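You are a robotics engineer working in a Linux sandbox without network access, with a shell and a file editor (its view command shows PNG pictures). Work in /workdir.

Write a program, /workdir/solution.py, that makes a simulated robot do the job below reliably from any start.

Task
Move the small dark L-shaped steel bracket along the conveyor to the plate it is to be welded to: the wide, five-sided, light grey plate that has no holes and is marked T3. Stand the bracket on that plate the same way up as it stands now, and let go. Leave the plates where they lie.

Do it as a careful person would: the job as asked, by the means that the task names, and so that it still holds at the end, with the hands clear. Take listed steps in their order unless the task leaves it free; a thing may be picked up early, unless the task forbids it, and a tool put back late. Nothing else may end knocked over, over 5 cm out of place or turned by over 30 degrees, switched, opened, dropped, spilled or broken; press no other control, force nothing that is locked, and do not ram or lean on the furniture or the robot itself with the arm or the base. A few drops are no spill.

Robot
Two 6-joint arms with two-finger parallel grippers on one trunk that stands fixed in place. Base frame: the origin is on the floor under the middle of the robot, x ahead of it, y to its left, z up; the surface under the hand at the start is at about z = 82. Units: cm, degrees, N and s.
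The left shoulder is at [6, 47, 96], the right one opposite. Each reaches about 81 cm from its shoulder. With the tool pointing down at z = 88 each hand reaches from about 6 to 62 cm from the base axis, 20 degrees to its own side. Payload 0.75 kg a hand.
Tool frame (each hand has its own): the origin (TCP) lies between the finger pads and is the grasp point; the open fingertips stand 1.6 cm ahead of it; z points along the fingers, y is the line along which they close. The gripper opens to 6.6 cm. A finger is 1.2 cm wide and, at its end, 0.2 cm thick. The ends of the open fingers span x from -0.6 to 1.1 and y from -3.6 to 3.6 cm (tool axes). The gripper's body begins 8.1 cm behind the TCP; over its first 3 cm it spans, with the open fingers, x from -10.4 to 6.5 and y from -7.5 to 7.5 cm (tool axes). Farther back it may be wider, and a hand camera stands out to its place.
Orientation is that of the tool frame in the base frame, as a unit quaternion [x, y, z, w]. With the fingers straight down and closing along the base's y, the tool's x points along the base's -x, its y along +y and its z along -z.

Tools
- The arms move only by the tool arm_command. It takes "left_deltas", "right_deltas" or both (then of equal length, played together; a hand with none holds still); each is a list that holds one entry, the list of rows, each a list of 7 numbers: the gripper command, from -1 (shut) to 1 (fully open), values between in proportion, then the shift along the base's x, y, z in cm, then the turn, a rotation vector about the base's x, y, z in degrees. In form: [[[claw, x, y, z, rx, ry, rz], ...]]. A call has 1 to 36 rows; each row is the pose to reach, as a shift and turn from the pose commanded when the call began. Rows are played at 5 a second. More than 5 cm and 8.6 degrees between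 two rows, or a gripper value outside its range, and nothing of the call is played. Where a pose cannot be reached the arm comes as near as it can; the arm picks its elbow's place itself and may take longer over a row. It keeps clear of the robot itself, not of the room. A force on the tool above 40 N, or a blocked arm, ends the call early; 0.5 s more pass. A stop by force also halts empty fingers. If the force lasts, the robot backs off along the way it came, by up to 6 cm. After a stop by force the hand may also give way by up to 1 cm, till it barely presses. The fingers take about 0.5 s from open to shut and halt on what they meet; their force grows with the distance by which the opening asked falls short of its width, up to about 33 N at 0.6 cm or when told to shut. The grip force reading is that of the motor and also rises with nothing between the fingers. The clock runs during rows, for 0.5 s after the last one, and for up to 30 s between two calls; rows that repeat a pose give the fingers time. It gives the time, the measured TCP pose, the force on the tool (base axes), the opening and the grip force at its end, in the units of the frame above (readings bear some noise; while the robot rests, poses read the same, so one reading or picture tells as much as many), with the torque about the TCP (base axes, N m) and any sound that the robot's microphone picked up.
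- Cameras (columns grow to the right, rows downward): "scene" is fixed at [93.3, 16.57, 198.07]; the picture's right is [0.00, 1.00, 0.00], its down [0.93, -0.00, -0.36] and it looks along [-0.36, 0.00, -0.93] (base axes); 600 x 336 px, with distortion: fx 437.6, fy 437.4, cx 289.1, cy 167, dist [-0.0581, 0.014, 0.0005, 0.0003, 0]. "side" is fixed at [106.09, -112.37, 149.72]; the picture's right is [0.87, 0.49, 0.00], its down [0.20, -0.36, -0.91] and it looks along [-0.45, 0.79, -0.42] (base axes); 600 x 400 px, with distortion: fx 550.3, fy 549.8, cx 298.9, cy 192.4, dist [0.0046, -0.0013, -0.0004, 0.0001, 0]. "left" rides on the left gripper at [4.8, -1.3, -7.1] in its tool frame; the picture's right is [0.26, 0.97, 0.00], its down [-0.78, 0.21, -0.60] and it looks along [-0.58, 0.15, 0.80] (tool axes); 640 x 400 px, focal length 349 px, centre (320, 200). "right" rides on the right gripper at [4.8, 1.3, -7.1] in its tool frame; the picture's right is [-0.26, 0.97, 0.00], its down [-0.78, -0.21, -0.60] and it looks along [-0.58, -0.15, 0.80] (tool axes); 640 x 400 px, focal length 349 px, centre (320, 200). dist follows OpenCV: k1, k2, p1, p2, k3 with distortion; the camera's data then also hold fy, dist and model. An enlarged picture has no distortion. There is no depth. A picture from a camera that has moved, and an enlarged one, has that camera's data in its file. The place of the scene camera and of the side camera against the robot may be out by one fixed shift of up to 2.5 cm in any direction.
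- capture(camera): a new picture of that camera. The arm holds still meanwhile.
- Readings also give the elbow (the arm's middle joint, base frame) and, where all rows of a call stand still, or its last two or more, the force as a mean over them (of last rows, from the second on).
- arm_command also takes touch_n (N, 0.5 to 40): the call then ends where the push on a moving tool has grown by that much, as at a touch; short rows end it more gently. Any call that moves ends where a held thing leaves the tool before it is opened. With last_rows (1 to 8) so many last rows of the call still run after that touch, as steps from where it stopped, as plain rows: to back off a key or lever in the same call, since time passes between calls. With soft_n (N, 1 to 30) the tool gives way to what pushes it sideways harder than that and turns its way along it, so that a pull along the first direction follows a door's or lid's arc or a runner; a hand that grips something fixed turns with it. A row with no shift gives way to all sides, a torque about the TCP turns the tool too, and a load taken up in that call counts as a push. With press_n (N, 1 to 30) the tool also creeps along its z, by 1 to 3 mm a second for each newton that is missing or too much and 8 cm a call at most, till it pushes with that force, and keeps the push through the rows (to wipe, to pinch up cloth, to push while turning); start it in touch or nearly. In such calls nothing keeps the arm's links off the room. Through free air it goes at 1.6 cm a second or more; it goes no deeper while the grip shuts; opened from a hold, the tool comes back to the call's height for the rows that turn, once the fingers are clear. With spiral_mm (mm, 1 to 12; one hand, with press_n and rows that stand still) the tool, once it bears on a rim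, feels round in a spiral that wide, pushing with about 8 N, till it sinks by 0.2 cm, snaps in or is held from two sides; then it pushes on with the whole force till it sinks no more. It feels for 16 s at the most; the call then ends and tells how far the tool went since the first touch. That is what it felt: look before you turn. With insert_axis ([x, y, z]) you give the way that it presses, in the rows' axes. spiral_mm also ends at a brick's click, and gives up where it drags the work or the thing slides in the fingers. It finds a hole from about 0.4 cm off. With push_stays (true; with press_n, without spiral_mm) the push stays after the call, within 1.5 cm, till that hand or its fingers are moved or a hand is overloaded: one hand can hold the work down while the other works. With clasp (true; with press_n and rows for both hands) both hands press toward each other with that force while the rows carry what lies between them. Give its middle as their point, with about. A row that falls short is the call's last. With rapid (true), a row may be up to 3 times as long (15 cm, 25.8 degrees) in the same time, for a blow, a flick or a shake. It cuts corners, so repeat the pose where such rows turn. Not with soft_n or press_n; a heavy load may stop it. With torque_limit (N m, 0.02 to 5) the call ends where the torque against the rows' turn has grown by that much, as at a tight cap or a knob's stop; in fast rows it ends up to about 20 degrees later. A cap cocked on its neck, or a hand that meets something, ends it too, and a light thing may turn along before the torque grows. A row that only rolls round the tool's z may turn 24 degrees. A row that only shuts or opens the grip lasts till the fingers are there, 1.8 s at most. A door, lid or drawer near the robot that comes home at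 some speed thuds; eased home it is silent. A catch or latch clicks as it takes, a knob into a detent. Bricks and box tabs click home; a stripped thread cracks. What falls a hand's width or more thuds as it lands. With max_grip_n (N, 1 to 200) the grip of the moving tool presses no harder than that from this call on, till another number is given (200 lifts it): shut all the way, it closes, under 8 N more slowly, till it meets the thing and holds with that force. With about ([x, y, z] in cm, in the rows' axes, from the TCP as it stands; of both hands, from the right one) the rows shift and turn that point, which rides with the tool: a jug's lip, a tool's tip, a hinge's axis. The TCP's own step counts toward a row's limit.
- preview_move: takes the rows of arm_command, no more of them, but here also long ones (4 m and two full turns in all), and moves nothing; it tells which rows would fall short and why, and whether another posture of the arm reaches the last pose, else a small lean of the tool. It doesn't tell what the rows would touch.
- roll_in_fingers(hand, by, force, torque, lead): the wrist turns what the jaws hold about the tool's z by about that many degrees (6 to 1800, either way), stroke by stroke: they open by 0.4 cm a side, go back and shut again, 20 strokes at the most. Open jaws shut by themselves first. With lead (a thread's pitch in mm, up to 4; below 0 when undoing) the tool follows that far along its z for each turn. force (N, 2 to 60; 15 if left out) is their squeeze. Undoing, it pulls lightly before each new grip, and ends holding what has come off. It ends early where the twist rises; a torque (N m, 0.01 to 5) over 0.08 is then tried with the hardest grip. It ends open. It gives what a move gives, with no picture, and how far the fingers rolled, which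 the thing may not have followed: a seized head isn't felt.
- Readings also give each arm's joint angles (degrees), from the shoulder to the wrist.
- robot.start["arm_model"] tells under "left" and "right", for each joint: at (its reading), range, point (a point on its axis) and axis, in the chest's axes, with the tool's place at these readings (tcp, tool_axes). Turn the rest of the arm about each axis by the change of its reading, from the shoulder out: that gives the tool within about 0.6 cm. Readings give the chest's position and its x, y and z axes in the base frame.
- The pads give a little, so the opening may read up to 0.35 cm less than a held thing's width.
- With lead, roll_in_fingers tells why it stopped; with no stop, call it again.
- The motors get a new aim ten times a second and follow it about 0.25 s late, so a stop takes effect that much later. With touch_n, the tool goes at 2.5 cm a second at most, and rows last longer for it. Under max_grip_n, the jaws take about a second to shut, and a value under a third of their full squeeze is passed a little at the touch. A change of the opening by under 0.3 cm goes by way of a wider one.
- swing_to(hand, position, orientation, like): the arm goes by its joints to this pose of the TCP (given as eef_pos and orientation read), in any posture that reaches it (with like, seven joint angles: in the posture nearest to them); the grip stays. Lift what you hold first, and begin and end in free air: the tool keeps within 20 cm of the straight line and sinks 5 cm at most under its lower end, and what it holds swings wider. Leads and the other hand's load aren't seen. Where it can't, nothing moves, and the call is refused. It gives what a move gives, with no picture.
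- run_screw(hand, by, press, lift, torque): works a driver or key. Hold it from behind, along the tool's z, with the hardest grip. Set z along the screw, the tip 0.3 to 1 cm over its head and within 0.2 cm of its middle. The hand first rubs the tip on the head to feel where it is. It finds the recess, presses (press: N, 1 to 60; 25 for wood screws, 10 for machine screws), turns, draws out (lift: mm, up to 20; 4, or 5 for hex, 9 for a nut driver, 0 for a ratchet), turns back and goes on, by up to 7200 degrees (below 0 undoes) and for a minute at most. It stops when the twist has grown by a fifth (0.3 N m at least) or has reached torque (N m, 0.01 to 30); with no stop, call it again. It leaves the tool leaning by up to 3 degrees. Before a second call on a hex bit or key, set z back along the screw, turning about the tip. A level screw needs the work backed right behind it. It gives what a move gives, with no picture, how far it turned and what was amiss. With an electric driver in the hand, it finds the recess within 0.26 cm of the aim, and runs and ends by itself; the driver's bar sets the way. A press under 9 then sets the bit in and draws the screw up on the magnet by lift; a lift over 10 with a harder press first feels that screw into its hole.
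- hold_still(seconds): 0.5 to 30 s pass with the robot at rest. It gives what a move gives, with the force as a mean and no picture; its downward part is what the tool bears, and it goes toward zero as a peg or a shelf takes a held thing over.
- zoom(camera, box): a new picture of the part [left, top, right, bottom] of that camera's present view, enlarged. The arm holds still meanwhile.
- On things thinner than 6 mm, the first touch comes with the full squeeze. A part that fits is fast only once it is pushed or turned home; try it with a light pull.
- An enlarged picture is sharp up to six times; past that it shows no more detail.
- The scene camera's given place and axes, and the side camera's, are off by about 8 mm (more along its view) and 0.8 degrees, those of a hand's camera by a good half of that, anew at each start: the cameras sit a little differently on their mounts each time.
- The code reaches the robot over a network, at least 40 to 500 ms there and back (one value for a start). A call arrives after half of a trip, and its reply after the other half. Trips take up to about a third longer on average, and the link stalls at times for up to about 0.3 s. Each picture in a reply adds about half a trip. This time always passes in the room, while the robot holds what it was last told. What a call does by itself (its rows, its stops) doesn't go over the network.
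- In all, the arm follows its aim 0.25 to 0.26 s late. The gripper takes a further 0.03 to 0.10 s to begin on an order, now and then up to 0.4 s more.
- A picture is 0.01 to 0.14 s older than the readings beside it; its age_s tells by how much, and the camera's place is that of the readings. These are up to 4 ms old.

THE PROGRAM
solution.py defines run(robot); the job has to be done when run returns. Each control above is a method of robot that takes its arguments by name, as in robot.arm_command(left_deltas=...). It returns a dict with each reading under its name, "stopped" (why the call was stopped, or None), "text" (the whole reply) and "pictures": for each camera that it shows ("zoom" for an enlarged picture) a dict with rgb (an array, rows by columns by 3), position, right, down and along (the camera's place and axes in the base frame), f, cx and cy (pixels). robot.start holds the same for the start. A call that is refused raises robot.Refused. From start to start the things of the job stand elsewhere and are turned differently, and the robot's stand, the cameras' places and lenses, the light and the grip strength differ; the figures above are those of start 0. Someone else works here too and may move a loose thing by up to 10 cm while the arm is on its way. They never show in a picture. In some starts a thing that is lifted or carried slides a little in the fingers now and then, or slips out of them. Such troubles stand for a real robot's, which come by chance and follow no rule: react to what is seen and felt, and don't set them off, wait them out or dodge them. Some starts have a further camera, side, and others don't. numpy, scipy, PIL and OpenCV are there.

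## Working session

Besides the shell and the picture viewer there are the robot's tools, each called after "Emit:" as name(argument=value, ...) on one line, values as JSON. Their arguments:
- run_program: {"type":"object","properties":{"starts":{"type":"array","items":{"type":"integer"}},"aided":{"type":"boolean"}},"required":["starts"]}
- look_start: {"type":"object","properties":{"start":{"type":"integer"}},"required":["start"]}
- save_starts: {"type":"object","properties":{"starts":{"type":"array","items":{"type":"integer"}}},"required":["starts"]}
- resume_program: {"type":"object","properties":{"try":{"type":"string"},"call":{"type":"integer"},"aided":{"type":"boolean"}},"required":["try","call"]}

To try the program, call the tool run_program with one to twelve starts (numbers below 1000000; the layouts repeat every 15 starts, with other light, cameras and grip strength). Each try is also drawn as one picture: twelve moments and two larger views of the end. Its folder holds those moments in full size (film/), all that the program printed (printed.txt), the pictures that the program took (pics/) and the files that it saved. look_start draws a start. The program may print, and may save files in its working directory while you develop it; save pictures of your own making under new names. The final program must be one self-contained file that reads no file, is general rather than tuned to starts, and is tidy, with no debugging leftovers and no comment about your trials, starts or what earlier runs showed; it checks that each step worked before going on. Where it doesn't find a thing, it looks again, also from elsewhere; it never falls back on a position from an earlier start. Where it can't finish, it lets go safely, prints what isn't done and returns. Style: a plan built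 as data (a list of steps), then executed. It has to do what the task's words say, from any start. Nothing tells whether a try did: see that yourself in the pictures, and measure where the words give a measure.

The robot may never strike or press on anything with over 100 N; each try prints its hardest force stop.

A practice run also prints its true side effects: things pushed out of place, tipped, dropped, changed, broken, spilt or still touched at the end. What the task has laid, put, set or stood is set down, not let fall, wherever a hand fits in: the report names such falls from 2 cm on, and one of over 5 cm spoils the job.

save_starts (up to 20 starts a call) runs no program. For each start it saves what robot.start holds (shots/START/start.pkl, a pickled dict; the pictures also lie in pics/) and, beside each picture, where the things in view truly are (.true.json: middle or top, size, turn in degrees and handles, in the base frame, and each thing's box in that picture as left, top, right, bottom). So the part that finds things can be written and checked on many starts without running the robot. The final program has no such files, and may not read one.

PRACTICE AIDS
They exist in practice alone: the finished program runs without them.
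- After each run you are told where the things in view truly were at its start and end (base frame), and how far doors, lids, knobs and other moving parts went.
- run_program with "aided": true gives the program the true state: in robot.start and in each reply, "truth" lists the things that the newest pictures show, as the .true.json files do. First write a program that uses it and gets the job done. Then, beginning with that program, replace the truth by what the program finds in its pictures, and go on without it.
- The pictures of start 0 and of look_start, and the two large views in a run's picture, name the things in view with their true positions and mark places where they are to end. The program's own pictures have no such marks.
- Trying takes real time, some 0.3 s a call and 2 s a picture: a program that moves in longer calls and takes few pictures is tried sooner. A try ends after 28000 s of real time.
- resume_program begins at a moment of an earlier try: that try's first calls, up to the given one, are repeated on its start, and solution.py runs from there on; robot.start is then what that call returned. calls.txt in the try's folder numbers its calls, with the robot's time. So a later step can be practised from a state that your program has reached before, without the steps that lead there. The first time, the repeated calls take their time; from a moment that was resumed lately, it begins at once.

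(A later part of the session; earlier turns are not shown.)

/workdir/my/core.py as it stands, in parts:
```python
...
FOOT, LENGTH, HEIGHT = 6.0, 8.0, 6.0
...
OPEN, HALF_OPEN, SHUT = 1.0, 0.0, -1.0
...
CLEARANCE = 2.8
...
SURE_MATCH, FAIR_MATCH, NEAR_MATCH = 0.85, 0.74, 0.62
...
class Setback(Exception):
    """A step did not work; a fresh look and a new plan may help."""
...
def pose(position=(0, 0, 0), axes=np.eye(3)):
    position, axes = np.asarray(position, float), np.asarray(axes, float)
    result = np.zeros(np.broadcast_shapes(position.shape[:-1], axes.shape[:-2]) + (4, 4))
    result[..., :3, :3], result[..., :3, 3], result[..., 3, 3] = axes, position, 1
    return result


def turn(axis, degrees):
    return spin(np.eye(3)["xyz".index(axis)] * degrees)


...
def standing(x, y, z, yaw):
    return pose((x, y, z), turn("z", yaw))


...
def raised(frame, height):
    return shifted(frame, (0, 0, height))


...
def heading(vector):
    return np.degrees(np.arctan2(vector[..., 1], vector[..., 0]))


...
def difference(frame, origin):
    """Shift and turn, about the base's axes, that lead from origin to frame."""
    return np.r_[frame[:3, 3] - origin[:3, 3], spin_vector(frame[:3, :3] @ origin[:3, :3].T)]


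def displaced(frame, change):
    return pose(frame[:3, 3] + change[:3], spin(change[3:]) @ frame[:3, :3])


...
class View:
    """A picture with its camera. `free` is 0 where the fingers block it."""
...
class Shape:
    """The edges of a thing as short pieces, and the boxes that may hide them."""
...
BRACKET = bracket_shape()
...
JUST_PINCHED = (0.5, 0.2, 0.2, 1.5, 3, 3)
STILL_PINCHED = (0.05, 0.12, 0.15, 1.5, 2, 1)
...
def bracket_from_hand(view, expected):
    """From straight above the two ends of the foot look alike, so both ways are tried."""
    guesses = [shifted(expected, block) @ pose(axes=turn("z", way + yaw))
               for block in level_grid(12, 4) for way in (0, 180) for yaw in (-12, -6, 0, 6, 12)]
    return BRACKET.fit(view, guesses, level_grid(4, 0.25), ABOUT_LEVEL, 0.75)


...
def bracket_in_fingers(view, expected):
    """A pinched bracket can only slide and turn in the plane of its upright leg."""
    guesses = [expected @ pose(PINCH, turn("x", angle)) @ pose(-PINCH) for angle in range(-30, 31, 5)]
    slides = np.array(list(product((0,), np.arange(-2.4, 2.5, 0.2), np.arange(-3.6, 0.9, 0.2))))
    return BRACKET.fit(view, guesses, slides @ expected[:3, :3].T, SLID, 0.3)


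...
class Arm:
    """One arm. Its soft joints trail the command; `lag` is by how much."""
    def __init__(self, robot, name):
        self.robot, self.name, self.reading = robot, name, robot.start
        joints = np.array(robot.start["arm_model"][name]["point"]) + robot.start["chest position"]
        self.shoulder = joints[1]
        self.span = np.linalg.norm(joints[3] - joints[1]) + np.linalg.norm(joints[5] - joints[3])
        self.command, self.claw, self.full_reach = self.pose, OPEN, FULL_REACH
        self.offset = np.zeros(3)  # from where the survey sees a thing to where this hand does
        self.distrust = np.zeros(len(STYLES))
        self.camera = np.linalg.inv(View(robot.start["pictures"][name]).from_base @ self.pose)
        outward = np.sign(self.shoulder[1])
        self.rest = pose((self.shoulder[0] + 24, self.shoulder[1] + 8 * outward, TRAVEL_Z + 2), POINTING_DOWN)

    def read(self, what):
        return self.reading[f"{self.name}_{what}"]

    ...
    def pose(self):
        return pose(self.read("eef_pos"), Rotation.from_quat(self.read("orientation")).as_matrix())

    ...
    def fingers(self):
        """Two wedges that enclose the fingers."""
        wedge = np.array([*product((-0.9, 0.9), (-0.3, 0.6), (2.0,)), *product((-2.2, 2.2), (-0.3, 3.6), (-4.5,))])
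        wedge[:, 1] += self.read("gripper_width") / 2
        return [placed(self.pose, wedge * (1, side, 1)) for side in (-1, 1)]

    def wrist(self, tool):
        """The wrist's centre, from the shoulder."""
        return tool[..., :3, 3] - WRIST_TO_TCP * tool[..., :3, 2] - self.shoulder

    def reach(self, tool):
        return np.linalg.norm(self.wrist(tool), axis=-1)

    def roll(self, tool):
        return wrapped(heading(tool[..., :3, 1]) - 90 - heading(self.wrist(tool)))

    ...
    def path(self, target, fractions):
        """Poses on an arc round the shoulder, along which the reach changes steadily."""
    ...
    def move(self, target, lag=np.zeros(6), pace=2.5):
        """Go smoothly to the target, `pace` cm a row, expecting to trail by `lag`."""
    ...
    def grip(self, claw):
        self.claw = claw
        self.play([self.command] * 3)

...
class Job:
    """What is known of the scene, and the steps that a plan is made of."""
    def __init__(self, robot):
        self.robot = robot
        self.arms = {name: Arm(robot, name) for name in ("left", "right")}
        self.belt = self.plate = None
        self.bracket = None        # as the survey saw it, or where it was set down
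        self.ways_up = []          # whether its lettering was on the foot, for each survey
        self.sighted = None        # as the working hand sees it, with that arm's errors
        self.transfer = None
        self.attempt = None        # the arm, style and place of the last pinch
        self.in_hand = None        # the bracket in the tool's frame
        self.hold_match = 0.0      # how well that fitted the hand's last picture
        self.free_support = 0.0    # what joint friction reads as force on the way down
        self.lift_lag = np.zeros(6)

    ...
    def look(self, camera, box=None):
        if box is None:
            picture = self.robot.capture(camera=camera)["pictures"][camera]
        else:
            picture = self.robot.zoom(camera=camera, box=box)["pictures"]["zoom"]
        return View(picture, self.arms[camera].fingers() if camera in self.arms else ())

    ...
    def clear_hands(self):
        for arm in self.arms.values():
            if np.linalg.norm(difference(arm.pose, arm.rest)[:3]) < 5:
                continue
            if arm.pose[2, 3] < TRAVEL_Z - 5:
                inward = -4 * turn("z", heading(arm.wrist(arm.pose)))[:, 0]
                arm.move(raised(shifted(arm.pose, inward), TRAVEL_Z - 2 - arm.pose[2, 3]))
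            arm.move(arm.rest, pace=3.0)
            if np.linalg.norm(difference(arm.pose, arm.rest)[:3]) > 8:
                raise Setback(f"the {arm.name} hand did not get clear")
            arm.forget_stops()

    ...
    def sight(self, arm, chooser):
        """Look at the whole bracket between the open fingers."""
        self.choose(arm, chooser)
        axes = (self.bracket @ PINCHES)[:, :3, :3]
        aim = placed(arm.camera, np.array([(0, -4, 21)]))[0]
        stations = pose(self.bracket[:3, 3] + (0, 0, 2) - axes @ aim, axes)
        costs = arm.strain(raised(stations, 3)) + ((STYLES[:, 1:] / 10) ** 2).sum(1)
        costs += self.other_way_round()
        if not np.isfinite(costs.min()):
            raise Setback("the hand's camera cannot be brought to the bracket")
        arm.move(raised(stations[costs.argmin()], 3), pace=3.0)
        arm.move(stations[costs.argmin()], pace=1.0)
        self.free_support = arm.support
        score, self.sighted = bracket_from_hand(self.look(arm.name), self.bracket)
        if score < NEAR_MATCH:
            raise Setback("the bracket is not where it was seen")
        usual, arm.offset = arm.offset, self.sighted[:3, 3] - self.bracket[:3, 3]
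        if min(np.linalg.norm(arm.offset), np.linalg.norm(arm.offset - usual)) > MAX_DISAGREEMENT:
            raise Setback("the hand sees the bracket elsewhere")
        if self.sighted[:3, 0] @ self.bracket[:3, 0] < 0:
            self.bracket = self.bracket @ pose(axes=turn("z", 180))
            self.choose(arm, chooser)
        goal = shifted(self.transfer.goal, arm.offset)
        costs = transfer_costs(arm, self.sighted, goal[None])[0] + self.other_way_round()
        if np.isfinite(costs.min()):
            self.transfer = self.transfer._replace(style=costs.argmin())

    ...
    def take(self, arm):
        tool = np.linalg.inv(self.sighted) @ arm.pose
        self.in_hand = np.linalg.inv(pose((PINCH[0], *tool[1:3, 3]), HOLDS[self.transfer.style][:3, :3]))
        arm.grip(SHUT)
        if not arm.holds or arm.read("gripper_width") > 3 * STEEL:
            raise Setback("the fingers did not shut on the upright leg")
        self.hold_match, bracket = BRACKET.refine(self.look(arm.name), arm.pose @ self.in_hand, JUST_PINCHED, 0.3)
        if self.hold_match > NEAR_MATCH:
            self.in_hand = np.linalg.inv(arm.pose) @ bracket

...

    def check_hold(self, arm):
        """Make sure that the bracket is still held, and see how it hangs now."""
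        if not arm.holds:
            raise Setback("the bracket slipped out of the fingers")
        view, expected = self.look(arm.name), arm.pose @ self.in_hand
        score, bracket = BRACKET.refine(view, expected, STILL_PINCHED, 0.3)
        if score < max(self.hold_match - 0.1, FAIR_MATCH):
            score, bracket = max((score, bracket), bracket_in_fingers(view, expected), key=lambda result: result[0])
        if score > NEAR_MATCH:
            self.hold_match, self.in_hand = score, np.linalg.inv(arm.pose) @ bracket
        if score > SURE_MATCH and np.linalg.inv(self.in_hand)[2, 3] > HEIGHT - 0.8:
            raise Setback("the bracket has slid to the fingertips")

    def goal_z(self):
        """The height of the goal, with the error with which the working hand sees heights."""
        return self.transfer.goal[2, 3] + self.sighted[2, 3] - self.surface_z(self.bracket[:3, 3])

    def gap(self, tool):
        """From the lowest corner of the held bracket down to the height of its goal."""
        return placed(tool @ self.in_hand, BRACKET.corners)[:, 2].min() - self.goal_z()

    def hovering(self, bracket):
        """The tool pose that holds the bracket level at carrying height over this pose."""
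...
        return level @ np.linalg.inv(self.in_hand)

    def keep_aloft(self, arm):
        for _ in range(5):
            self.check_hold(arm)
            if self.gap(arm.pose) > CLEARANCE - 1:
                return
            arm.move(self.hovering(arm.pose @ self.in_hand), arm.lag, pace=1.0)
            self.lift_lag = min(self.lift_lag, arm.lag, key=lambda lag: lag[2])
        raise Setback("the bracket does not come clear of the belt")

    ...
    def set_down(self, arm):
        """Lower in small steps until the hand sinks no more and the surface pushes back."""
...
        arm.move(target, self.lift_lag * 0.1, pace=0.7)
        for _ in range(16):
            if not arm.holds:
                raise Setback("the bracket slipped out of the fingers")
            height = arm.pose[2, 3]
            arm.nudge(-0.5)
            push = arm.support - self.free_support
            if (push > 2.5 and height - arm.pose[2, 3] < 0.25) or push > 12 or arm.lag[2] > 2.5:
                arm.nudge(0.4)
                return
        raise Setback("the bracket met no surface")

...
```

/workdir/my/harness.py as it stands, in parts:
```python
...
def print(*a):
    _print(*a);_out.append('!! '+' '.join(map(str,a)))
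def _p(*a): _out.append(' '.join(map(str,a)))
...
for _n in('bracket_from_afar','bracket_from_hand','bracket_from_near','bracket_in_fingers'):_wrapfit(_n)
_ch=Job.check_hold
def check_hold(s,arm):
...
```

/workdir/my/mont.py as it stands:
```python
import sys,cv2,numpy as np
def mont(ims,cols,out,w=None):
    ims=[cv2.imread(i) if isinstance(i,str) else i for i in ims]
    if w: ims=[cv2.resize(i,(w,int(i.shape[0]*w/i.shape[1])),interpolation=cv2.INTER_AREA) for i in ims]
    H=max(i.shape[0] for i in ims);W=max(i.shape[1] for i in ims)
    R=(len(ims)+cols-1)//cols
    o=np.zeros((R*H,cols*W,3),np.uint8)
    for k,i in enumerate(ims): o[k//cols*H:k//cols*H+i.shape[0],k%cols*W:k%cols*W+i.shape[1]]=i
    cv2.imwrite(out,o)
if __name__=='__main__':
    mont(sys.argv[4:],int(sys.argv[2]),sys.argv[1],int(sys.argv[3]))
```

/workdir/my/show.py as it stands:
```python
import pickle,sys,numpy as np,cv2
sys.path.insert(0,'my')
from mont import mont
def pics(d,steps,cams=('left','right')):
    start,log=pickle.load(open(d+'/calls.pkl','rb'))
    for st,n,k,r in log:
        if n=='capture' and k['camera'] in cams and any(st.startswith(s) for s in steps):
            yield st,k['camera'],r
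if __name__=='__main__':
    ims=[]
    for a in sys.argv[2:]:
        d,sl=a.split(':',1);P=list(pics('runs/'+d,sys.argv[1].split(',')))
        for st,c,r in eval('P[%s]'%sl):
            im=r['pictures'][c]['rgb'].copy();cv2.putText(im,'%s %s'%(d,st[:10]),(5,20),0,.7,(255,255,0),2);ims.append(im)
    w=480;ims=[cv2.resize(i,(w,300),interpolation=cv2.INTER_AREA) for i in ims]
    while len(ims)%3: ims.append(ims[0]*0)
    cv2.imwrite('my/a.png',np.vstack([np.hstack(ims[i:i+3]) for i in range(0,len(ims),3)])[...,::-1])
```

Emit:
run_program(starts=[28,34,35,36,37,38,39,40,41,42,43,44], aided=true)

```text
start 28: the program ran to its end; ended at 154 s after 101 calls; force stops 0; side effects: none; picture: runs/010_start28/film.png
truly, at the start (base frame, cm): angle cleat middle [35.4, 26.9, 85.0], turned -113.0 degrees; corner tab plate middle [59.7, -25.5, 82.3], turned -49.0 degrees
truly, at the end (base frame, cm): angle cleat middle [56.9, -24.4, 85.6], turned -51.0 degrees; corner tab plate middle [59.7, -25.5, 82.3], turned -49.0 degrees; narrow bright flat bar middle [57.4, -71.4, 82.3], turned 126.0 degrees
Setback: could not straddle its upright leg: the bracket is no longer under the hand
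Done: the bracket stands on the plate and the hands are clear.

start 34: the program ran to its end; ended at 207 s after 107 calls; force stops 0; side effects: none; picture: runs/010_start34/film.png
truly, at the start (base frame, cm): angle cleat middle [36.8, 21.1, 85.0], turned -56.0 degrees; corner tab plate middle [59.7, -25.5, 82.3], turned -49.0 degrees
truly, at the end (base frame, cm): angle cleat middle [60.3, -26.8, 85.6], turned -45.0 degrees; corner tab plate middle [59.7, -25.5, 82.3], turned -49.0 degrees; narrow bright flat bar middle [57.4, -71.4, 82.3], turned 126.0 degrees
Setback: could not look at the bracket from the left hand: the hand sees the bracket elsewhere
Setback: could not look at the bracket from the right hand: the hand sees the bracket elsewhere
Done: the bracket stands on the plate and the hands are clear.

start 35: the program ran to its end; ended at 180 s after 119 calls; force stops 0; side effects: none; picture: runs/010_start35/film.png
truly, at the start (base frame, cm): angle cleat middle [37.5, 15.5, 85.0], turned -80.0 degrees; corner tab plate middle [59.7, -25.5, 82.3], turned -49.0 degrees
truly, at the end (base frame, cm): angle cleat middle [56.6, -25.3, 85.6], turned -41.0 degrees; corner tab plate middle [59.8, -25.7, 82.3], turned -49.0 degrees; narrow bright flat bar middle [57.4, -71.4, 82.3], turned 126.0 degrees
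Setback: could not carry it: stopped in row 5 (right hand): the held thing left the tool; the commanded pose is now the measured one
Done: the bracket stands on the plate and the hands are clear.

start 36: the program ran to its end; ended at 150 s after 91 calls; force stops 0; side effects: none; picture: runs/010_start36/film.png
truly, at the start (base frame, cm): angle cleat middle [58.7, 28.4, 85.0], turned 59.0 degrees; corner tab plate middle [59.7, -20.5, 82.3], turned -49.0 degrees
truly, at the end (base frame, cm): angle cleat middle [56.7, -19.0, 85.6], turned -33.0 degrees; corner tab plate middle [59.7, -20.5, 82.3], turned -49.0 degrees; narrow bright flat bar middle [57.4, -66.4, 82.3], turned 126.0 degrees
Done: the bracket stands on the plate and the hands are clear.

start 37: the program ran to its end; ended at 238 s after 155 calls; force stops 0; side effects: none; picture: runs/010_start37/film.png
truly, at the start (base frame, cm): angle cleat middle [39.5, 20.9, 85.0], turned -159.0 degrees; corner tab plate middle [59.7, -30.5, 82.3], turned -49.0 degrees
truly, at the end (base frame, cm): angle cleat middle [57.5, -29.9, 85.6], turned -64.0 degrees; corner tab plate middle [59.7, -30.5, 82.3], turned -49.0 degrees; narrow bright flat bar middle [57.4, -76.4, 82.3], turned 126.0 degrees
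Setback: could not carry it: the bracket has slid to the fingertips
Setback: could not look at the bracket from the right hand: the hand sees the bracket elsewhere
Setback: could not carry it: the bracket slipped out of the fingers
Done: the bracket stands on the plate and the hands are clear.

start 38: the program ran to its end; ended at 135 s after 90 calls; force stops 0; side effects: none; picture: runs/010_start38/film.png
truly, at the start (base frame, cm): angle cleat middle [45.2, 33.6, 85.0], turned 38.0 degrees; corner tab plate middle [59.7, -25.5, 82.3], turned -49.0 degrees
truly, at the end (base frame, cm): angle cleat middle [57.8, -25.0, 85.6], turned -46.0 degrees; corner tab plate middle [59.7, -25.5, 82.3], turned -49.0 degrees; narrow bright flat bar middle [57.4, -71.4, 82.3], turned 126.0 degrees
Done: the bracket stands on the plate and the hands are clear.

start 39: the program ran to its end; ended at 151 s after 89 calls; force stops 0; side effects: none; picture: runs/010_start39/film.png
truly, at the start (base frame, cm): angle cleat middle [36.9, 14.3, 85.0], turned -49.0 degrees; corner tab plate middle [59.7, -30.5, 82.3], turned -49.0 degrees
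truly, at the end (base frame, cm): angle cleat middle [58.6, -30.4, 85.6], turned -50.0 degrees; corner tab plate middle [59.7, -30.5, 82.3], turned -49.0 degrees; narrow bright flat bar middle [57.4, -76.4, 82.3], turned 126.0 degrees
Done: the bracket stands on the plate and the hands are clear.

start 40: the program ran to its end; ended at 129 s after 87 calls; force stops 0; side effects: none; picture: runs/010_start40/film.png
truly, at the start (base frame, cm): angle cleat middle [54.6, 11.7, 85.0], turned -17.0 degrees; corner tab plate middle [59.7, -25.5, 82.3], turned -49.0 degrees; wire brush middle [74.5, 62.1, 84.0], turned 180.0 degrees
truly, at the end (base frame, cm): angle cleat middle [57.3, -25.6, 85.6], turned -53.0 degrees; corner tab plate middle [59.7, -25.5, 82.3], turned -49.0 degrees; narrow bright flat bar middle [57.4, -71.4, 82.3], turned 126.0 degrees
Done: the bracket stands on the plate and the hands are clear.

start 41: the program ran to its end; ended at 155 s after 92 calls; force stops 0; side effects: none; picture: runs/010_start41/film.png
truly, at the start (base frame, cm): angle cleat middle [51.6, 22.0, 85.0], turned -35.0 degrees; corner tab plate middle [59.7, -20.5, 82.3], turned -49.0 degrees; wire brush middle [74.5, 77.2, 84.0], turned 180.0 degrees
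truly, at the end (base frame, cm): angle cleat middle [57.0, -19.2, 85.6], turned -33.0 degrees; corner tab plate middle [59.7, -20.5, 82.3], turned -49.0 degrees; narrow bright flat bar middle [57.4, -66.4, 82.3], turned 126.0 degrees
Done: the bracket stands on the plate and the hands are clear.

start 42: the program ran to its end; ended at 182 s after 125 calls; force stops 0; side effects: none; picture: runs/010_start42/film.png
truly, at the start (base frame, cm): angle cleat middle [48.0, 33.0, 85.0], turned -41.0 degrees; corner tab plate middle [59.7, -25.5, 82.3], turned -49.0 degrees
truly, at the end (base frame, cm): angle cleat middle [58.2, -26.3, 85.6], turned -46.0 degrees; corner tab plate middle [59.7, -25.5, 82.3], turned -49.0 degrees; narrow bright flat bar middle [57.4, -71.4, 82.3], turned 126.0 degrees
Setback: could not carry it: the bracket has slid to the fingertips
Done: the bracket stands on the plate and the hands are clear.

start 43: the program ran to its end; ended at 135 s after 93 calls; force stops 0; side effects: none; picture: runs/010_start43/film.png
truly, at the start (base frame, cm): angle cleat middle [35.4, 26.9, 85.0], turned -113.0 degrees; corner tab plate middle [59.7, -25.5, 82.3], turned -49.0 degrees
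truly, at the end (base frame, cm): angle cleat middle [57.2, -24.5, 85.6], turned -51.0 degrees; corner tab plate middle [59.7, -25.5, 82.3], turned -49.0 degrees; narrow bright flat bar middle [57.4, -71.4, 82.3], turned 126.0 degrees
Done: the bracket stands on the plate and the hands are clear.

start 44: the program ran to its end; ended at 158 s after 89 calls; force stops 0; side effects: none; picture: runs/010_start44/film.png
truly, at the start (base frame, cm): angle cleat middle [39.5, 16.8, 85.0], turned -46.0 degrees; corner tab plate middle [59.7, -20.5, 82.3], turned -49.0 degrees
truly, at the end (base frame, cm): angle cleat middle [57.8, -20.0, 85.6], turned -37.0 degrees; corner tab plate middle [59.7, -20.5, 82.3], turned -49.0 degrees; narrow bright flat bar middle [57.4, -66.4, 82.3], turned 126.0 degrees
Done: the bracket stands on the plate and the hands are clear.
```

```bash
cd /workdir && python3 my/stats.py 010 | cut -c1-180; grep -B12 -A12 '!! Set' runs/010_start35/out.txt | cut -c1-125; egrep 'from_afar|from_hand' runs/010_start34/out.txt | cut -c1-110; egrep -B3 '!! Set' runs/010_start37/out.txt | cut -c1-125
```

```text
010_start28 afar 5 0.93/0.55 hand 0.88 near [0.09, 0.82, 0.85] hold 0.82 slid 1 tcpz 4.8 F 30.0 r 54.6 h 1.1..4.9 tilt 12 rel [(85.0, 0), (85.9, 6)] ['90 -20 0', '90 30 0', '90 30 
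010_start34 afar 6 0.95/0.66 hand 0.86 near [0.78, 0.85, 0.87] hold 0.88 slid 0 tcpz 3.3 F 30.0 r 53.5 h 1.5..4.0 tilt 6 rel [(85.0, 0), (85.6, 0)] ['-90 -30 0', '90 30 0']
010_start35 afar 5 0.92/0.35 hand 0.8 near [0.74, 0.78, 0.81] hold 0.79 slid 2 tcpz 4.0 F 28.0 r 51.7 h 0.0..3.9 tilt 11 rel [(85.0, 0), (85.6, 0)] ['90 -30 0', '90 30 0', '90 30 0
010_start36 afar 3 0.95/0.00 hand 0.87 near [0.7, 0.72, 0.77] hold 0.74 slid 0 tcpz 3.7 F 26.0 r 51.6 h 1.4..4.1 tilt 5 rel [(85.0, 0), (85.7, 1)] ['-90 -20 0', '90 40 0']
010_start37 afar 7 0.94/0.48 hand 0.85 near [0.8, 0.83, 0.84] hold 0.89 slid 1 tcpz 6.5 F 27.0 r 54.4 h 0.0..4.3 tilt 7 rel [(85.1, 2), (85.6, 0)] ['90 -10 0', '90 -10 0', '90 40 0
010_start38 afar 3 0.96/0.00 hand 0.91 near [0.81, 0.81, 0.82] hold 0.86 slid 0 tcpz 3.7 F 29.0 r 52.9 h 1.8..4.0 tilt 6 rel [(85.0, 1), (85.8, 3)] ['-90 -30 0', '90 20 0']
010_start39 afar 3 0.94/0.00 hand 0.94 near [0.85, 0.85, 0.87] hold 0.88 slid 0 tcpz 3.5 F 29.0 r 53.1 h 1.3..3.8 tilt 4 rel [(85.0, 0), (85.6, 0)] ['-90 -10 0', '90 40 0']
010_start40 afar 3 0.95/0.00 hand 0.92 near [0.85, 0.88, 0.89] hold 0.75 slid 1 tcpz 3.7 F 29.0 r 53.9 h 1.8..3.8 tilt 6 rel [(85.0, 0), (85.6, 0)] ['-90 -30 -10', '90 20 0']
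010_start41 afar 3 0.92/0.00 hand 0.89 near [0.79, 0.83, 0.86] hold 0.86 slid 0 tcpz 4.0 F 29.0 r 56.2 h 1.4..4.0 tilt 8 rel [(85.0, 0), (85.9, 5)] ['-90 -20 0', '90 30 0']
010_start42 afar 5 0.95/0.23 hand 0.93 near [0.8, 0.82, 0.85] hold 0.81 slid 1 tcpz 6.5 F 27.0 r 52.8 h 0.1..4.2 tilt 8 rel [(85.0, 0), (85.9, 6)] ['-90 -20 0', '-90 -20 0', '90 30
010_start43 afar 3 0.97/0.00 hand 0.86 near [0.86, 0.87, 0.9] hold 0.81 slid 1 tcpz 3.9 F 28.0 r 52.0 h 1.5..3.9 tilt 4 rel [(85.0, 0), (85.6, 0)] ['90 -30 0', '90 30 0']
010_start44 afar 3 0.93/0.00 hand 0.91 near [0.8, 0.82, 0.86] hold 0.83 slid 1 tcpz 3.8 F 28.0 r 52.3 h 1.5..4.1 tilt 3 rel [(85.1, 1), (85.6, 0)] ['-90 -20 0', '90 30 0']
r t=94 n=5 [39.5 1.9 86.8] lag=[-0.6 -0.9 -3.7] Fz=-13.7 w=0.60 r=50.7 F=15
HOLD 0.93 tcp [-2.8 0.1 3.6] [42.2 1.1 86.1] y-14 t1 gap 0.9 true ([41.6, 0.0, 86.7], -15.0, 1)
r t=96 n=4 [39.6 2. 88.8] lag=[-0.5 -0.7 -3.5] Fz=-12.6 w=0.60 r=50.7 F=15
HOLD 0.92 tcp [-2.8 0. 3.6] [42.3 1.3 88.2] y-15 t1 gap 2.9 true ([41.7, 0.2, 88.7], -16.0, 1)
carry it
r t=98 n=6 [43.7 -1.7 89.8] lag=[-0.5 -0.2 -2.2] Fz=-4.5 w=0.55 r=50.1 F=19
bracket_in_fingers 0.62 [46.9 -0.9 85.7] y-19 t27 true ([45.8, -3.4, 85.0], -21.0, 0)
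HOLD 0.92 tcp [-2.8 0. 3.6] [46.3 -2.6 89.3] y-19 t1 gap 4.1 true ([45.8, -3.4, 85.0], -21.0, 0)
r t=101 n=6 [45.9 -4.1 91.2] lag=[-2. 2.1 0.4] Fz=6.8 w=0.54 r=49.5 F=27
bracket_in_fingers 0.48 [47.8 -7.3 91.1] y-21 t20 true ([47.6, -5.2, 85.8], -23.0, 11)
HOLD 0.92 tcp [-2.8 0. 3.6] [48.5 -5.2 90.6] y-23 t4 gap 5.1 true ([47.6, -5.2, 85.8], -23.0, 11)
r t=103 n=7 [50. -9.4 89.1] lag=[0. 0. 0.] Fz=-1.4 w=0.02 r=49.1 F=1 stopped in row 5 (right hand): the held thing left the t
!! Setback: could not carry it: stopped in row 5 (right hand): the held thing left the tool; the commanded pose is now the me
r t=104 n=3 [50. -9.4 89.2] lag=[-0. 0.1 0.1] Fz=-1.9 w=6.59 r=49.1 F=7
r t=107 n=8 [48.8 -10.7 94.8] lag=[-0. 0.3 -1.1] Fz=-9.6 w=6.59 r=49.3 F=10
move the hands clear
r t=109 n=7 [46.2 -12.5 101.7] lag=[0.6 0.5 -0.3] Fz=-1.0 w=6.59 r=49.2 F=14
r t=114 n=23 [30.8 -54.6 107.5] lag=[0.8 0.4 1.5] Fz=5.2 w=6.59 r=40.5 F=13
find the plate
find the bracket
bracket_from_afar 0.35 [43.6 -0.6 85.] y128 t2 true ([48.2, -4.6, 85.0], -32.0, 0)
bracket_from_afar 0.93 [46.5 -3.6 84.4] y-33 t0 true ([48.2, -4.6, 85.0], -32.0, 0)
move the hands clear
look at the bracket from the right hand
CHOICE 11.8 [90 30 0] [55.3 -24.3 85.6] y-40 t0
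bracket_from_afar 0.66 [73.7 62.6 85.1] y0 t1 true ([36.8, 21.1, 85.0], -56.0, 0)
bracket_from_afar 0.95 [33.6 23.6 84.8] y-55 t2 true ([36.8, 21.1, 85.0], -56.0, 0)
bracket_from_hand 0.92 [37.5 20.9 84.1] y-56 t3 true ([36.8, 21.1, 85.0], -56.0, 0)
bracket_from_afar 0.95 [33.6 23.6 84.9] y-55 t2 true ([36.8, 21.1, 85.0], -56.0, 0)
bracket_from_hand 0.91 [37.4 20.9 84.2] y-56 t3 true ([36.8, 21.1, 85.0], -56.0, 0)
bracket_from_afar 0.96 [41.5 2.9 84.6] y-1 t2 true ([44.5, 0.1, 85.0], -2.0, 0)
bracket_from_hand 0.88 [45. 1.1 83.5] y-1 t3 true ([44.5, 0.1, 85.0], -2.0, 0)
bracket_from_afar 0.96 [41.6 2.9 84.6] y-1 t1 true ([44.5, 0.1, 85.0], -2.0, 0)
bracket_from_hand 0.86 [45.8 1.4 83.9] y-1 t4 true ([44.5, 0.1, 85.0], -2.0, 0)
bracket_from_afar 0.97 [57.7 -23.4 85.5] y-44 t1 true ([60.3, -26.8, 85.6], -45.0, 0)
l t=38 n=12 [40.1 17. 89.] lag=[-0.2 0.5 0.5] Fz=-0.1 w=0.61 r=49.6 F=17
bracket_in_fingers 0.97 [38. 14.9 85.6] y-116 t5 true ([38.5, 15.3, 85.0], -116.0, 0)
HOLD 0.97 tcp [-2.6 1.2 6.5] [38. 14.9 85.6] y-116 t5 gap 0.3 true ([38.5, 15.3, 85.0], -116.0, 0)
!! Setback: could not carry it: the bracket has slid to the fingertips
--
r t=117 n=28 [35.2 -1.8 96.8] lag=[-0.1 -0.5 -0.1] Fz=-2.2 w=6.61 r=51.1 F=17
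r t=119 n=6 [35.3 -1.4 94.4] lag=[0. -0.2 0.6] Fz=6.5 w=6.61 r=50.3 F=8
bracket_from_hand 0.93 [41.4 8.1 85.4] y-30 t2 true ([40.8, 6.4, 85.0], -32.0, 0)
!! Setback: could not look at the bracket from the right hand: the hand sees the bracket elsewhere
--
carry it
r t=158 n=7 [44.1 4.8 91.6] lag=[-0.1 -0. -2.5] Fz=-3.8 w=0.02 r=52.7 F=25
HOLD 0.97 tcp [-2.8 0.1 3.5] [46.4 3.2 91.1] y-34 t2 gap 4.6 true ([40.7, 6.4, 88.5], -32.0, 3)
!! Setback: could not carry it: the bracket slipped out of the fingers
```

```bash
cd /workdir && export OMP_NUM_THREADS=1 OPENBLAS_NUM_THREADS=1 && grep -B3 -A8 in_fingers runs/010_start28/out.txt | cut -c1-120; cat > my/tilt.py <<'E'
import pickle,sys,numpy as np
sys.path.insert(0,'my')
from core import *
class R: pass
for d in sys.argv[1:]:
    start,log=pickle.load(open('runs/'+d+'/calls.pkl','rb'));r0=R();r0.start=start
    arms={h:Arm(r0,h) for h in('left','right')}
    for st,n,k,r in log:
        if n=='arm_command':
            arms['left' if 'left_deltas' in k else 'right'].reading=r
        if n=='capture' and st.startswith('look'):
            a=arms[k['camera']];t=[t for t in r['truth'] if t['name']=='angle cleat'][0]
            B=standing(*t['centre'][:2],t['centre'][2]-3,t['yaw'])
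            s,S=bracket_from_hand(View(r['pictures'][a.name],a.fingers()),B)
            e=difference(S,B)
            print(d,a.name,'%.2f'%s,'roll %.0f'%a.roll(a.pose),'arm frame',np.round(turn('z',-heading(a.wrist(a.pose)))@e[3:]),'tool frame',np.round(a.pose[:3,:3].T@e[3:]))
E
python3 my/tilt.py 009_start26 007_start11 008_start22 007_start5 010_start37 009_start23
```

```text
r t=117 n=5 [46.5 -1.1 87.] lag=[-0.7 -0.8 -4.4] Fz=-13.1 w=0.55 r=52.8 F=14
HOLD 0.86 tcp [-2.7 0.1 3.7] [49.1 -2. 86.5] y-18 t5 gap 0.3 true ([48.9, -2.2, 86.1], -19.0, 1)
r t=119 n=5 [47.2 -0.6 91.] lag=[-0.4 -0.3 -2.8] Fz=-9.3 w=0.55 r=54.6 F=11
bracket_in_fingers 0.86 [49.9 -1.3 89.7] y-18 t6 true ([49.5, -1.8, 89.9], -19.0, 5)
HOLD 0.86 tcp [-2.6 -0.2 4.6] [49.9 -1.3 89.7] y-18 t6 gap 3.5 true ([49.5, -1.8, 89.9], -19.0, 5)
carry it
r t=122 n=7 [50.7 -6.2 89.6] lag=[-0.4 -0.3 -3.5] Fz=-8.6 w=0.55 r=53.7 F=30
HOLD 0.82 tcp [-2.6 -0.2 4.7] [53.1 -7.2 87.9] y-26 t1 gap 1.9 true ([52.7, -7.6, 88.2], -27.0, 11)
r t=124 n=6 [52.9 -11.6 90.5] lag=[-0.7 -0.2 -3.5] Fz=-7.0 w=0.55 r=52.1 F=30
HOLD 0.83 tcp [-2.6 -0.3 4.8] [55.2 -12.8 88.7] y-34 t1 gap 2.7 true ([54.7, -13.2, 89.1], -34.0, 12)
r t=126 n=6 [55.2 -17.4 90.9] lag=[-0.3 -0.2 -3.2] Fz=-7.4 w=0.55 r=50.5 F=27
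HOLD 0.90 tcp [-2.6 -0.2 4.8] [57.3 -18.9 89.1] y-42 t1 gap 3.1 true ([56.7, -19.2, 89.5], -42.0, 12)
009_start26 left 0.91 roll -98 arm frame [ 5.  1. -4.] tool frame [1. 4. 5.]
009_start26 left 0.95 roll 87 arm frame [ 5.  1. -6.] tool frame [-1. -3.  7.]
009_start26 left 0.90 roll -87 arm frame [ 5.  2. -4.] tool frame [1. 3. 5.]
009_start26 right 0.92 roll 42 arm frame [ 6. -1. -5.] tool frame [-2. -3.  6.]
007_start11 left 0.90 roll -107 arm frame [ 5.  2. -5.] tool frame [3. 3. 6.]
007_start11 left 0.87 roll 77 arm frame [ 6.  1. -6.] tool frame [-1. -3.  8.]
007_start11 left 0.87 roll 76 arm frame [ 4.  2. -6.] tool frame [-2. -1.  7.]
007_start11 right 0.92 roll 43 arm frame [ 6. -1. -6.] tool frame [-3. -3.  8.]
008_start22 left 0.83 roll -34 arm frame [-5. -1.  1.] tool frame [ 4. -4. -1.]
008_start22 left 0.83 roll -35 arm frame [-5. -1. -0.] tool frame [ 4. -4.  0.]
008_start22 right 0.92 roll 9 arm frame [-2. -1.  1.] tool frame [ 1. -1. -2.]
007_start5 left 0.90 roll 60 arm frame [ 1. -1.  0.] tool frame [ 0. -1. -0.]
007_start5 right 0.92 roll 5 arm frame [ 1. -0.  2.] tool frame [-1. -0. -1.]
007_start5 right 0.93 roll 13 arm frame [ 1. -1.  2.] tool frame [-1. -1. -1.]
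010_start37 left 0.85 roll -32 arm frame [-4. -1.  1.] tool frame [ 3. -3. -1.]
010_start37 left 0.90 roll 23 arm frame [-5.  0. -0.] tool frame [ 4.  2. -0.]
010_start37 right 0.93 roll 0 arm frame [-2. -1.  2.] tool frame [ 1. -1. -2.]
010_start37 right 0.93 roll 0 arm frame [-2. -2.  2.] tool frame [ 1. -2. -3.]
010_start37 right 0.91 roll -0 arm frame [-2. -1.  2.] tool frame [ 0. -1. -3.]
009_start23 left 0.90 roll -36 arm frame [-4. -1.  0.] tool frame [ 3. -3. -0.]
009_start23 left 0.93 roll -43 arm frame [-3.  0.  1.] tool frame [ 2. -2. -1.]
009_start23 left 0.91 roll -43 arm frame [-4. -1.  1.] tool frame [ 2. -3. -1.]
009_start23 right 0.90 roll 13 arm frame [ 3.  3. -4.] tool frame [-2.  3.  4.]
```

```bash
cd /workdir && export OMP_NUM_THREADS=1 && python3 - <<'E'
import sys
sys.path.insert(0,'my')
from show import pics
print([(i,st[:5],c[0]) for i,(st,c,r) in enumerate(pics('runs/010_start28',['grip','lift','carry']))])
print([(i,st[:5],c[0]) for i,(st,c,r) in enumerate(pics('runs/010_start35',['grip','lift','carry']))])
E
python3 my/show.py grip,lift,carry 010_start28:-7:-1 010_start35:9:15
```

```text
[(0, 'grip ', 'l'), (1, 'lift ', 'l'), (2, 'carry', 'l'), (3, 'carry', 'l'), (4, 'carry', 'l'), (5, 'carry', 'l'), (6, 'grip ', 'r'), (7, 'lift ', 'r'), (8, 'lift ', 'r'), (9, 'carry', 'r'), (10, 'carry', 'r'), (11, 'carry', 'r'), (12, 'carry', 'r')]
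[(0, 'grip ', 'l'), (1, 'lift ', 'l'), (2, 'carry', 'l'), (3, 'carry', 'l'), (4, 'carry', 'l'), (5, 'grip ', 'r'), (6, 'lift ', 'r'), (7, 'lift ', 'r'), (8, 'carry', 'r'), (9, 'carry', 'r'), (10, 'grip ', 'r'), (11, 'lift ', 'r'), (12, 'lift ', 'r'), (13, 'carry', 'r'), (14, 'carry', 'r'), (15, 'carry', 'r'), (16, 'carry', 'r')]
```

View /workdir/my/a.png

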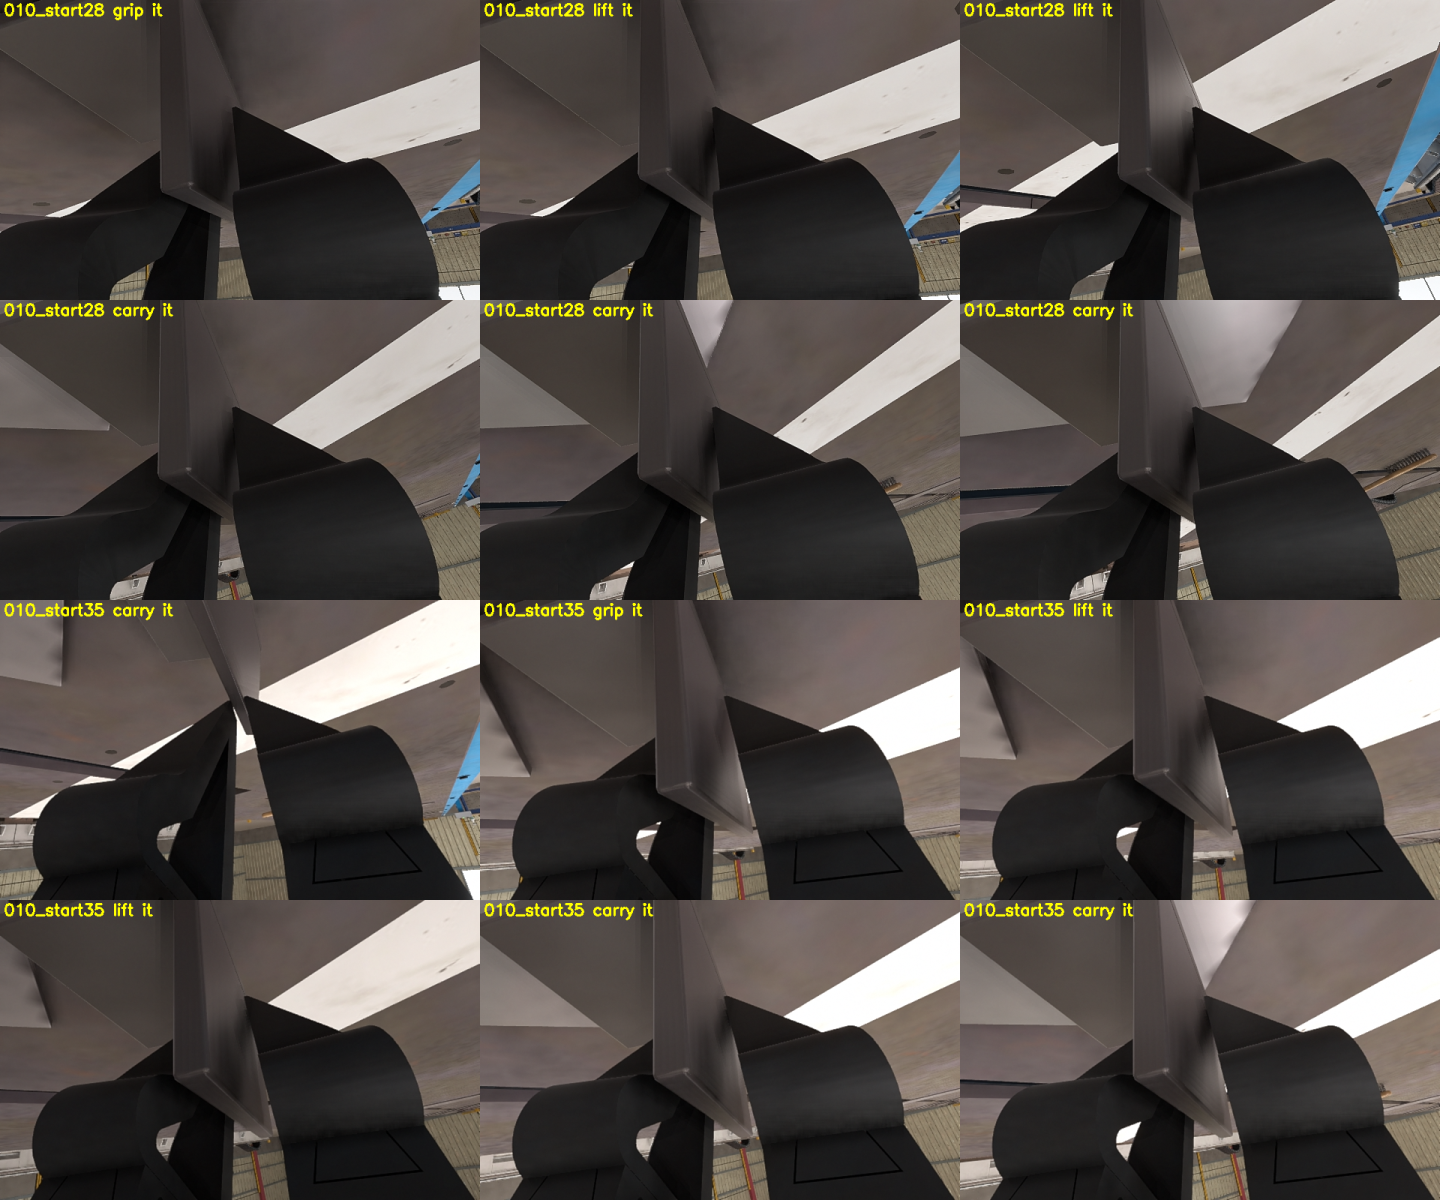

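```bash
cd /workdir && export OMP_NUM_THREADS=1 OPENBLAS_NUM_THREADS=1 && cp my/core.py my/core_v2.py && python3 - <<'E'
s=open('my/core.py').read()
def rep(a,b,n=1):
    global s
    assert s.count(a)==n,(a,s.count(a))
    s=s.replace(a,b)
rep("np.arange(-3.6, 0.9, 0.2)","np.arange(-4.8, 0.9, 0.2)")
rep('''        self.offset = np.zeros(3)  # from where the survey sees a thing to where this hand does
''','')
s=s.replace("arm.offset","self.offset")
rep('''        self.transfer = None
''','''        self.offset = np.zeros(3)  # from the first of these to the second
        self.slant = np.zeros(3)   # how that hand sees level things turned, in its arm's axes
        self.transfer = None
''')
a=s.index("    def check_hold(self, arm):");b=s.index("    def goal_z(self):")
s=s[:a]+'''    def check_hold(self, arm):
        """Make sure that the bracket is still well held, and see how it hangs now."""
        if not arm.holds:
            raise Setback("the bracket slipped out of the fingers")
        view, expected = self.look(arm.name), arm.pose @ self.in_hand
        score, bracket = BRACKET.refine(view, expected, STILL_PINCHED, 0.3)
        if score < SURE_MATCH:
            slid = bracket_in_fingers(view, expected)
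            if slid[0] > score + 0.12:
                score, bracket = slid
        before, self.hold_match = self.hold_match, score
        if score < min(before - 0.15, FAIR_MATCH):
            raise Setback("the bracket has shifted in the fingers")
        if score > NEAR_MATCH:
            self.in_hand = np.linalg.inv(arm.pose) @ bracket
        if score > FAIR_MATCH and np.linalg.inv(self.in_hand)[2, 3] > HEIGHT - 0.8:
            raise Setback("the bracket has slid to the fingertips")

'''+s[b:]
rep('''    def hovering(self, bracket):
        """The tool pose that holds the bracket level at carrying height over this pose."""
        level = standing(*bracket[:2, 3], self.goal_z() + CLEARANCE, heading(bracket[:3, 0]))
        return level @ np.linalg.inv(self.in_hand)
''','''    def hovering(self, arm, bracket):
        """The tool pose that holds the bracket level at carrying height over this pose."""
        level = standing(*bracket[:2, 3], self.goal_z(), heading(bracket[:3, 0]))
        return displaced(level, np.r_[0, 0, CLEARANCE, arm.facing(level) @ self.slant]) @ np.linalg.inv(self.in_hand)
''')
s=s.replace("self.hovering(","self.hovering(arm, ")
rep('''    def reach(self, tool):
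''','''    def facing(self, frame):
        """The arm's axes when it points to that frame."""
        return turn("z", heading(frame[:3, 3] - self.shoulder))

    def reach(self, tool):
''')
rep('''inward = -4 * turn("z", heading(arm.wrist(arm.pose)))[:, 0]''','''inward = -4 * arm.facing(arm.pose)[:, 0]''')
rep('''        arm.grip(SHUT)
''','''        self.slant = arm.facing(self.sighted).T @ np.degrees(np.cross((0, 0, 1), self.sighted[:3, 2]))
        arm.grip(SHUT)
''')
rep('''        target = raised(arm.pose, min(0, 1 - self.gap(arm.pose)))
        arm.move(target, self.lift_lag * 0.1, pace=0.7)
''','''        free_way = max(self.gap(arm.pose) - 1, 0) if self.hold_match > FAIR_MATCH else 0
        arm.move(raised(arm.pose, -free_way), self.lift_lag * 0.1, pace=0.7)
''')
open('my/core.py','w').write(s)
h=open('my/harness.py').read()
h=h.replace("_ch=Job.check_hold","""_rf=Shape.refine
def refine(s,v,g,f,sh=0.9):
    r=_rf(s,v,g,f,sh)
    if f is STILL_PINCHED and r[0]<SURE_MATCH:_p('    LOCAL %.2f'%r[0])
    if f is JUST_PINCHED:_p('    TAKEN %.2f'%r[0])
    return r
Shape.refine=refine
_ch=Job.check_hold""")
open('my/harness.py','w').write(h)
E
sed -n '/^    def carry/,/^    def follow/p' my/core.py; cat my/core.py my/harness.py > solution.py; python3 -c "import ast;ast.parse(open('solution.py').read())"
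```

```text
    def carry(self, arm):
        goal = shifted(self.transfer.goal, self.offset)
        way = difference(self.hovering(arm, goal), arm.pose)
        strides = int(np.ceil(max(np.linalg.norm(way[:3]) / STRIDE, np.linalg.norm(way[3:]) / 45)))
        for left in range(strides, 0, -1):
            target = self.hovering(arm, arm.path(self.hovering(arm, goal), [1 / left])[0] @ self.in_hand)
            arm.move(target, self.expected_lag(arm, target), pace=1.6)
            self.keep_aloft(arm)
        if np.linalg.norm(difference(self.hovering(arm, goal), arm.pose)[:2]) > 3:
            raise Setback("the hand did not get to where the bracket is to stand")

    def follow_plate(self, arm, chooser):
```

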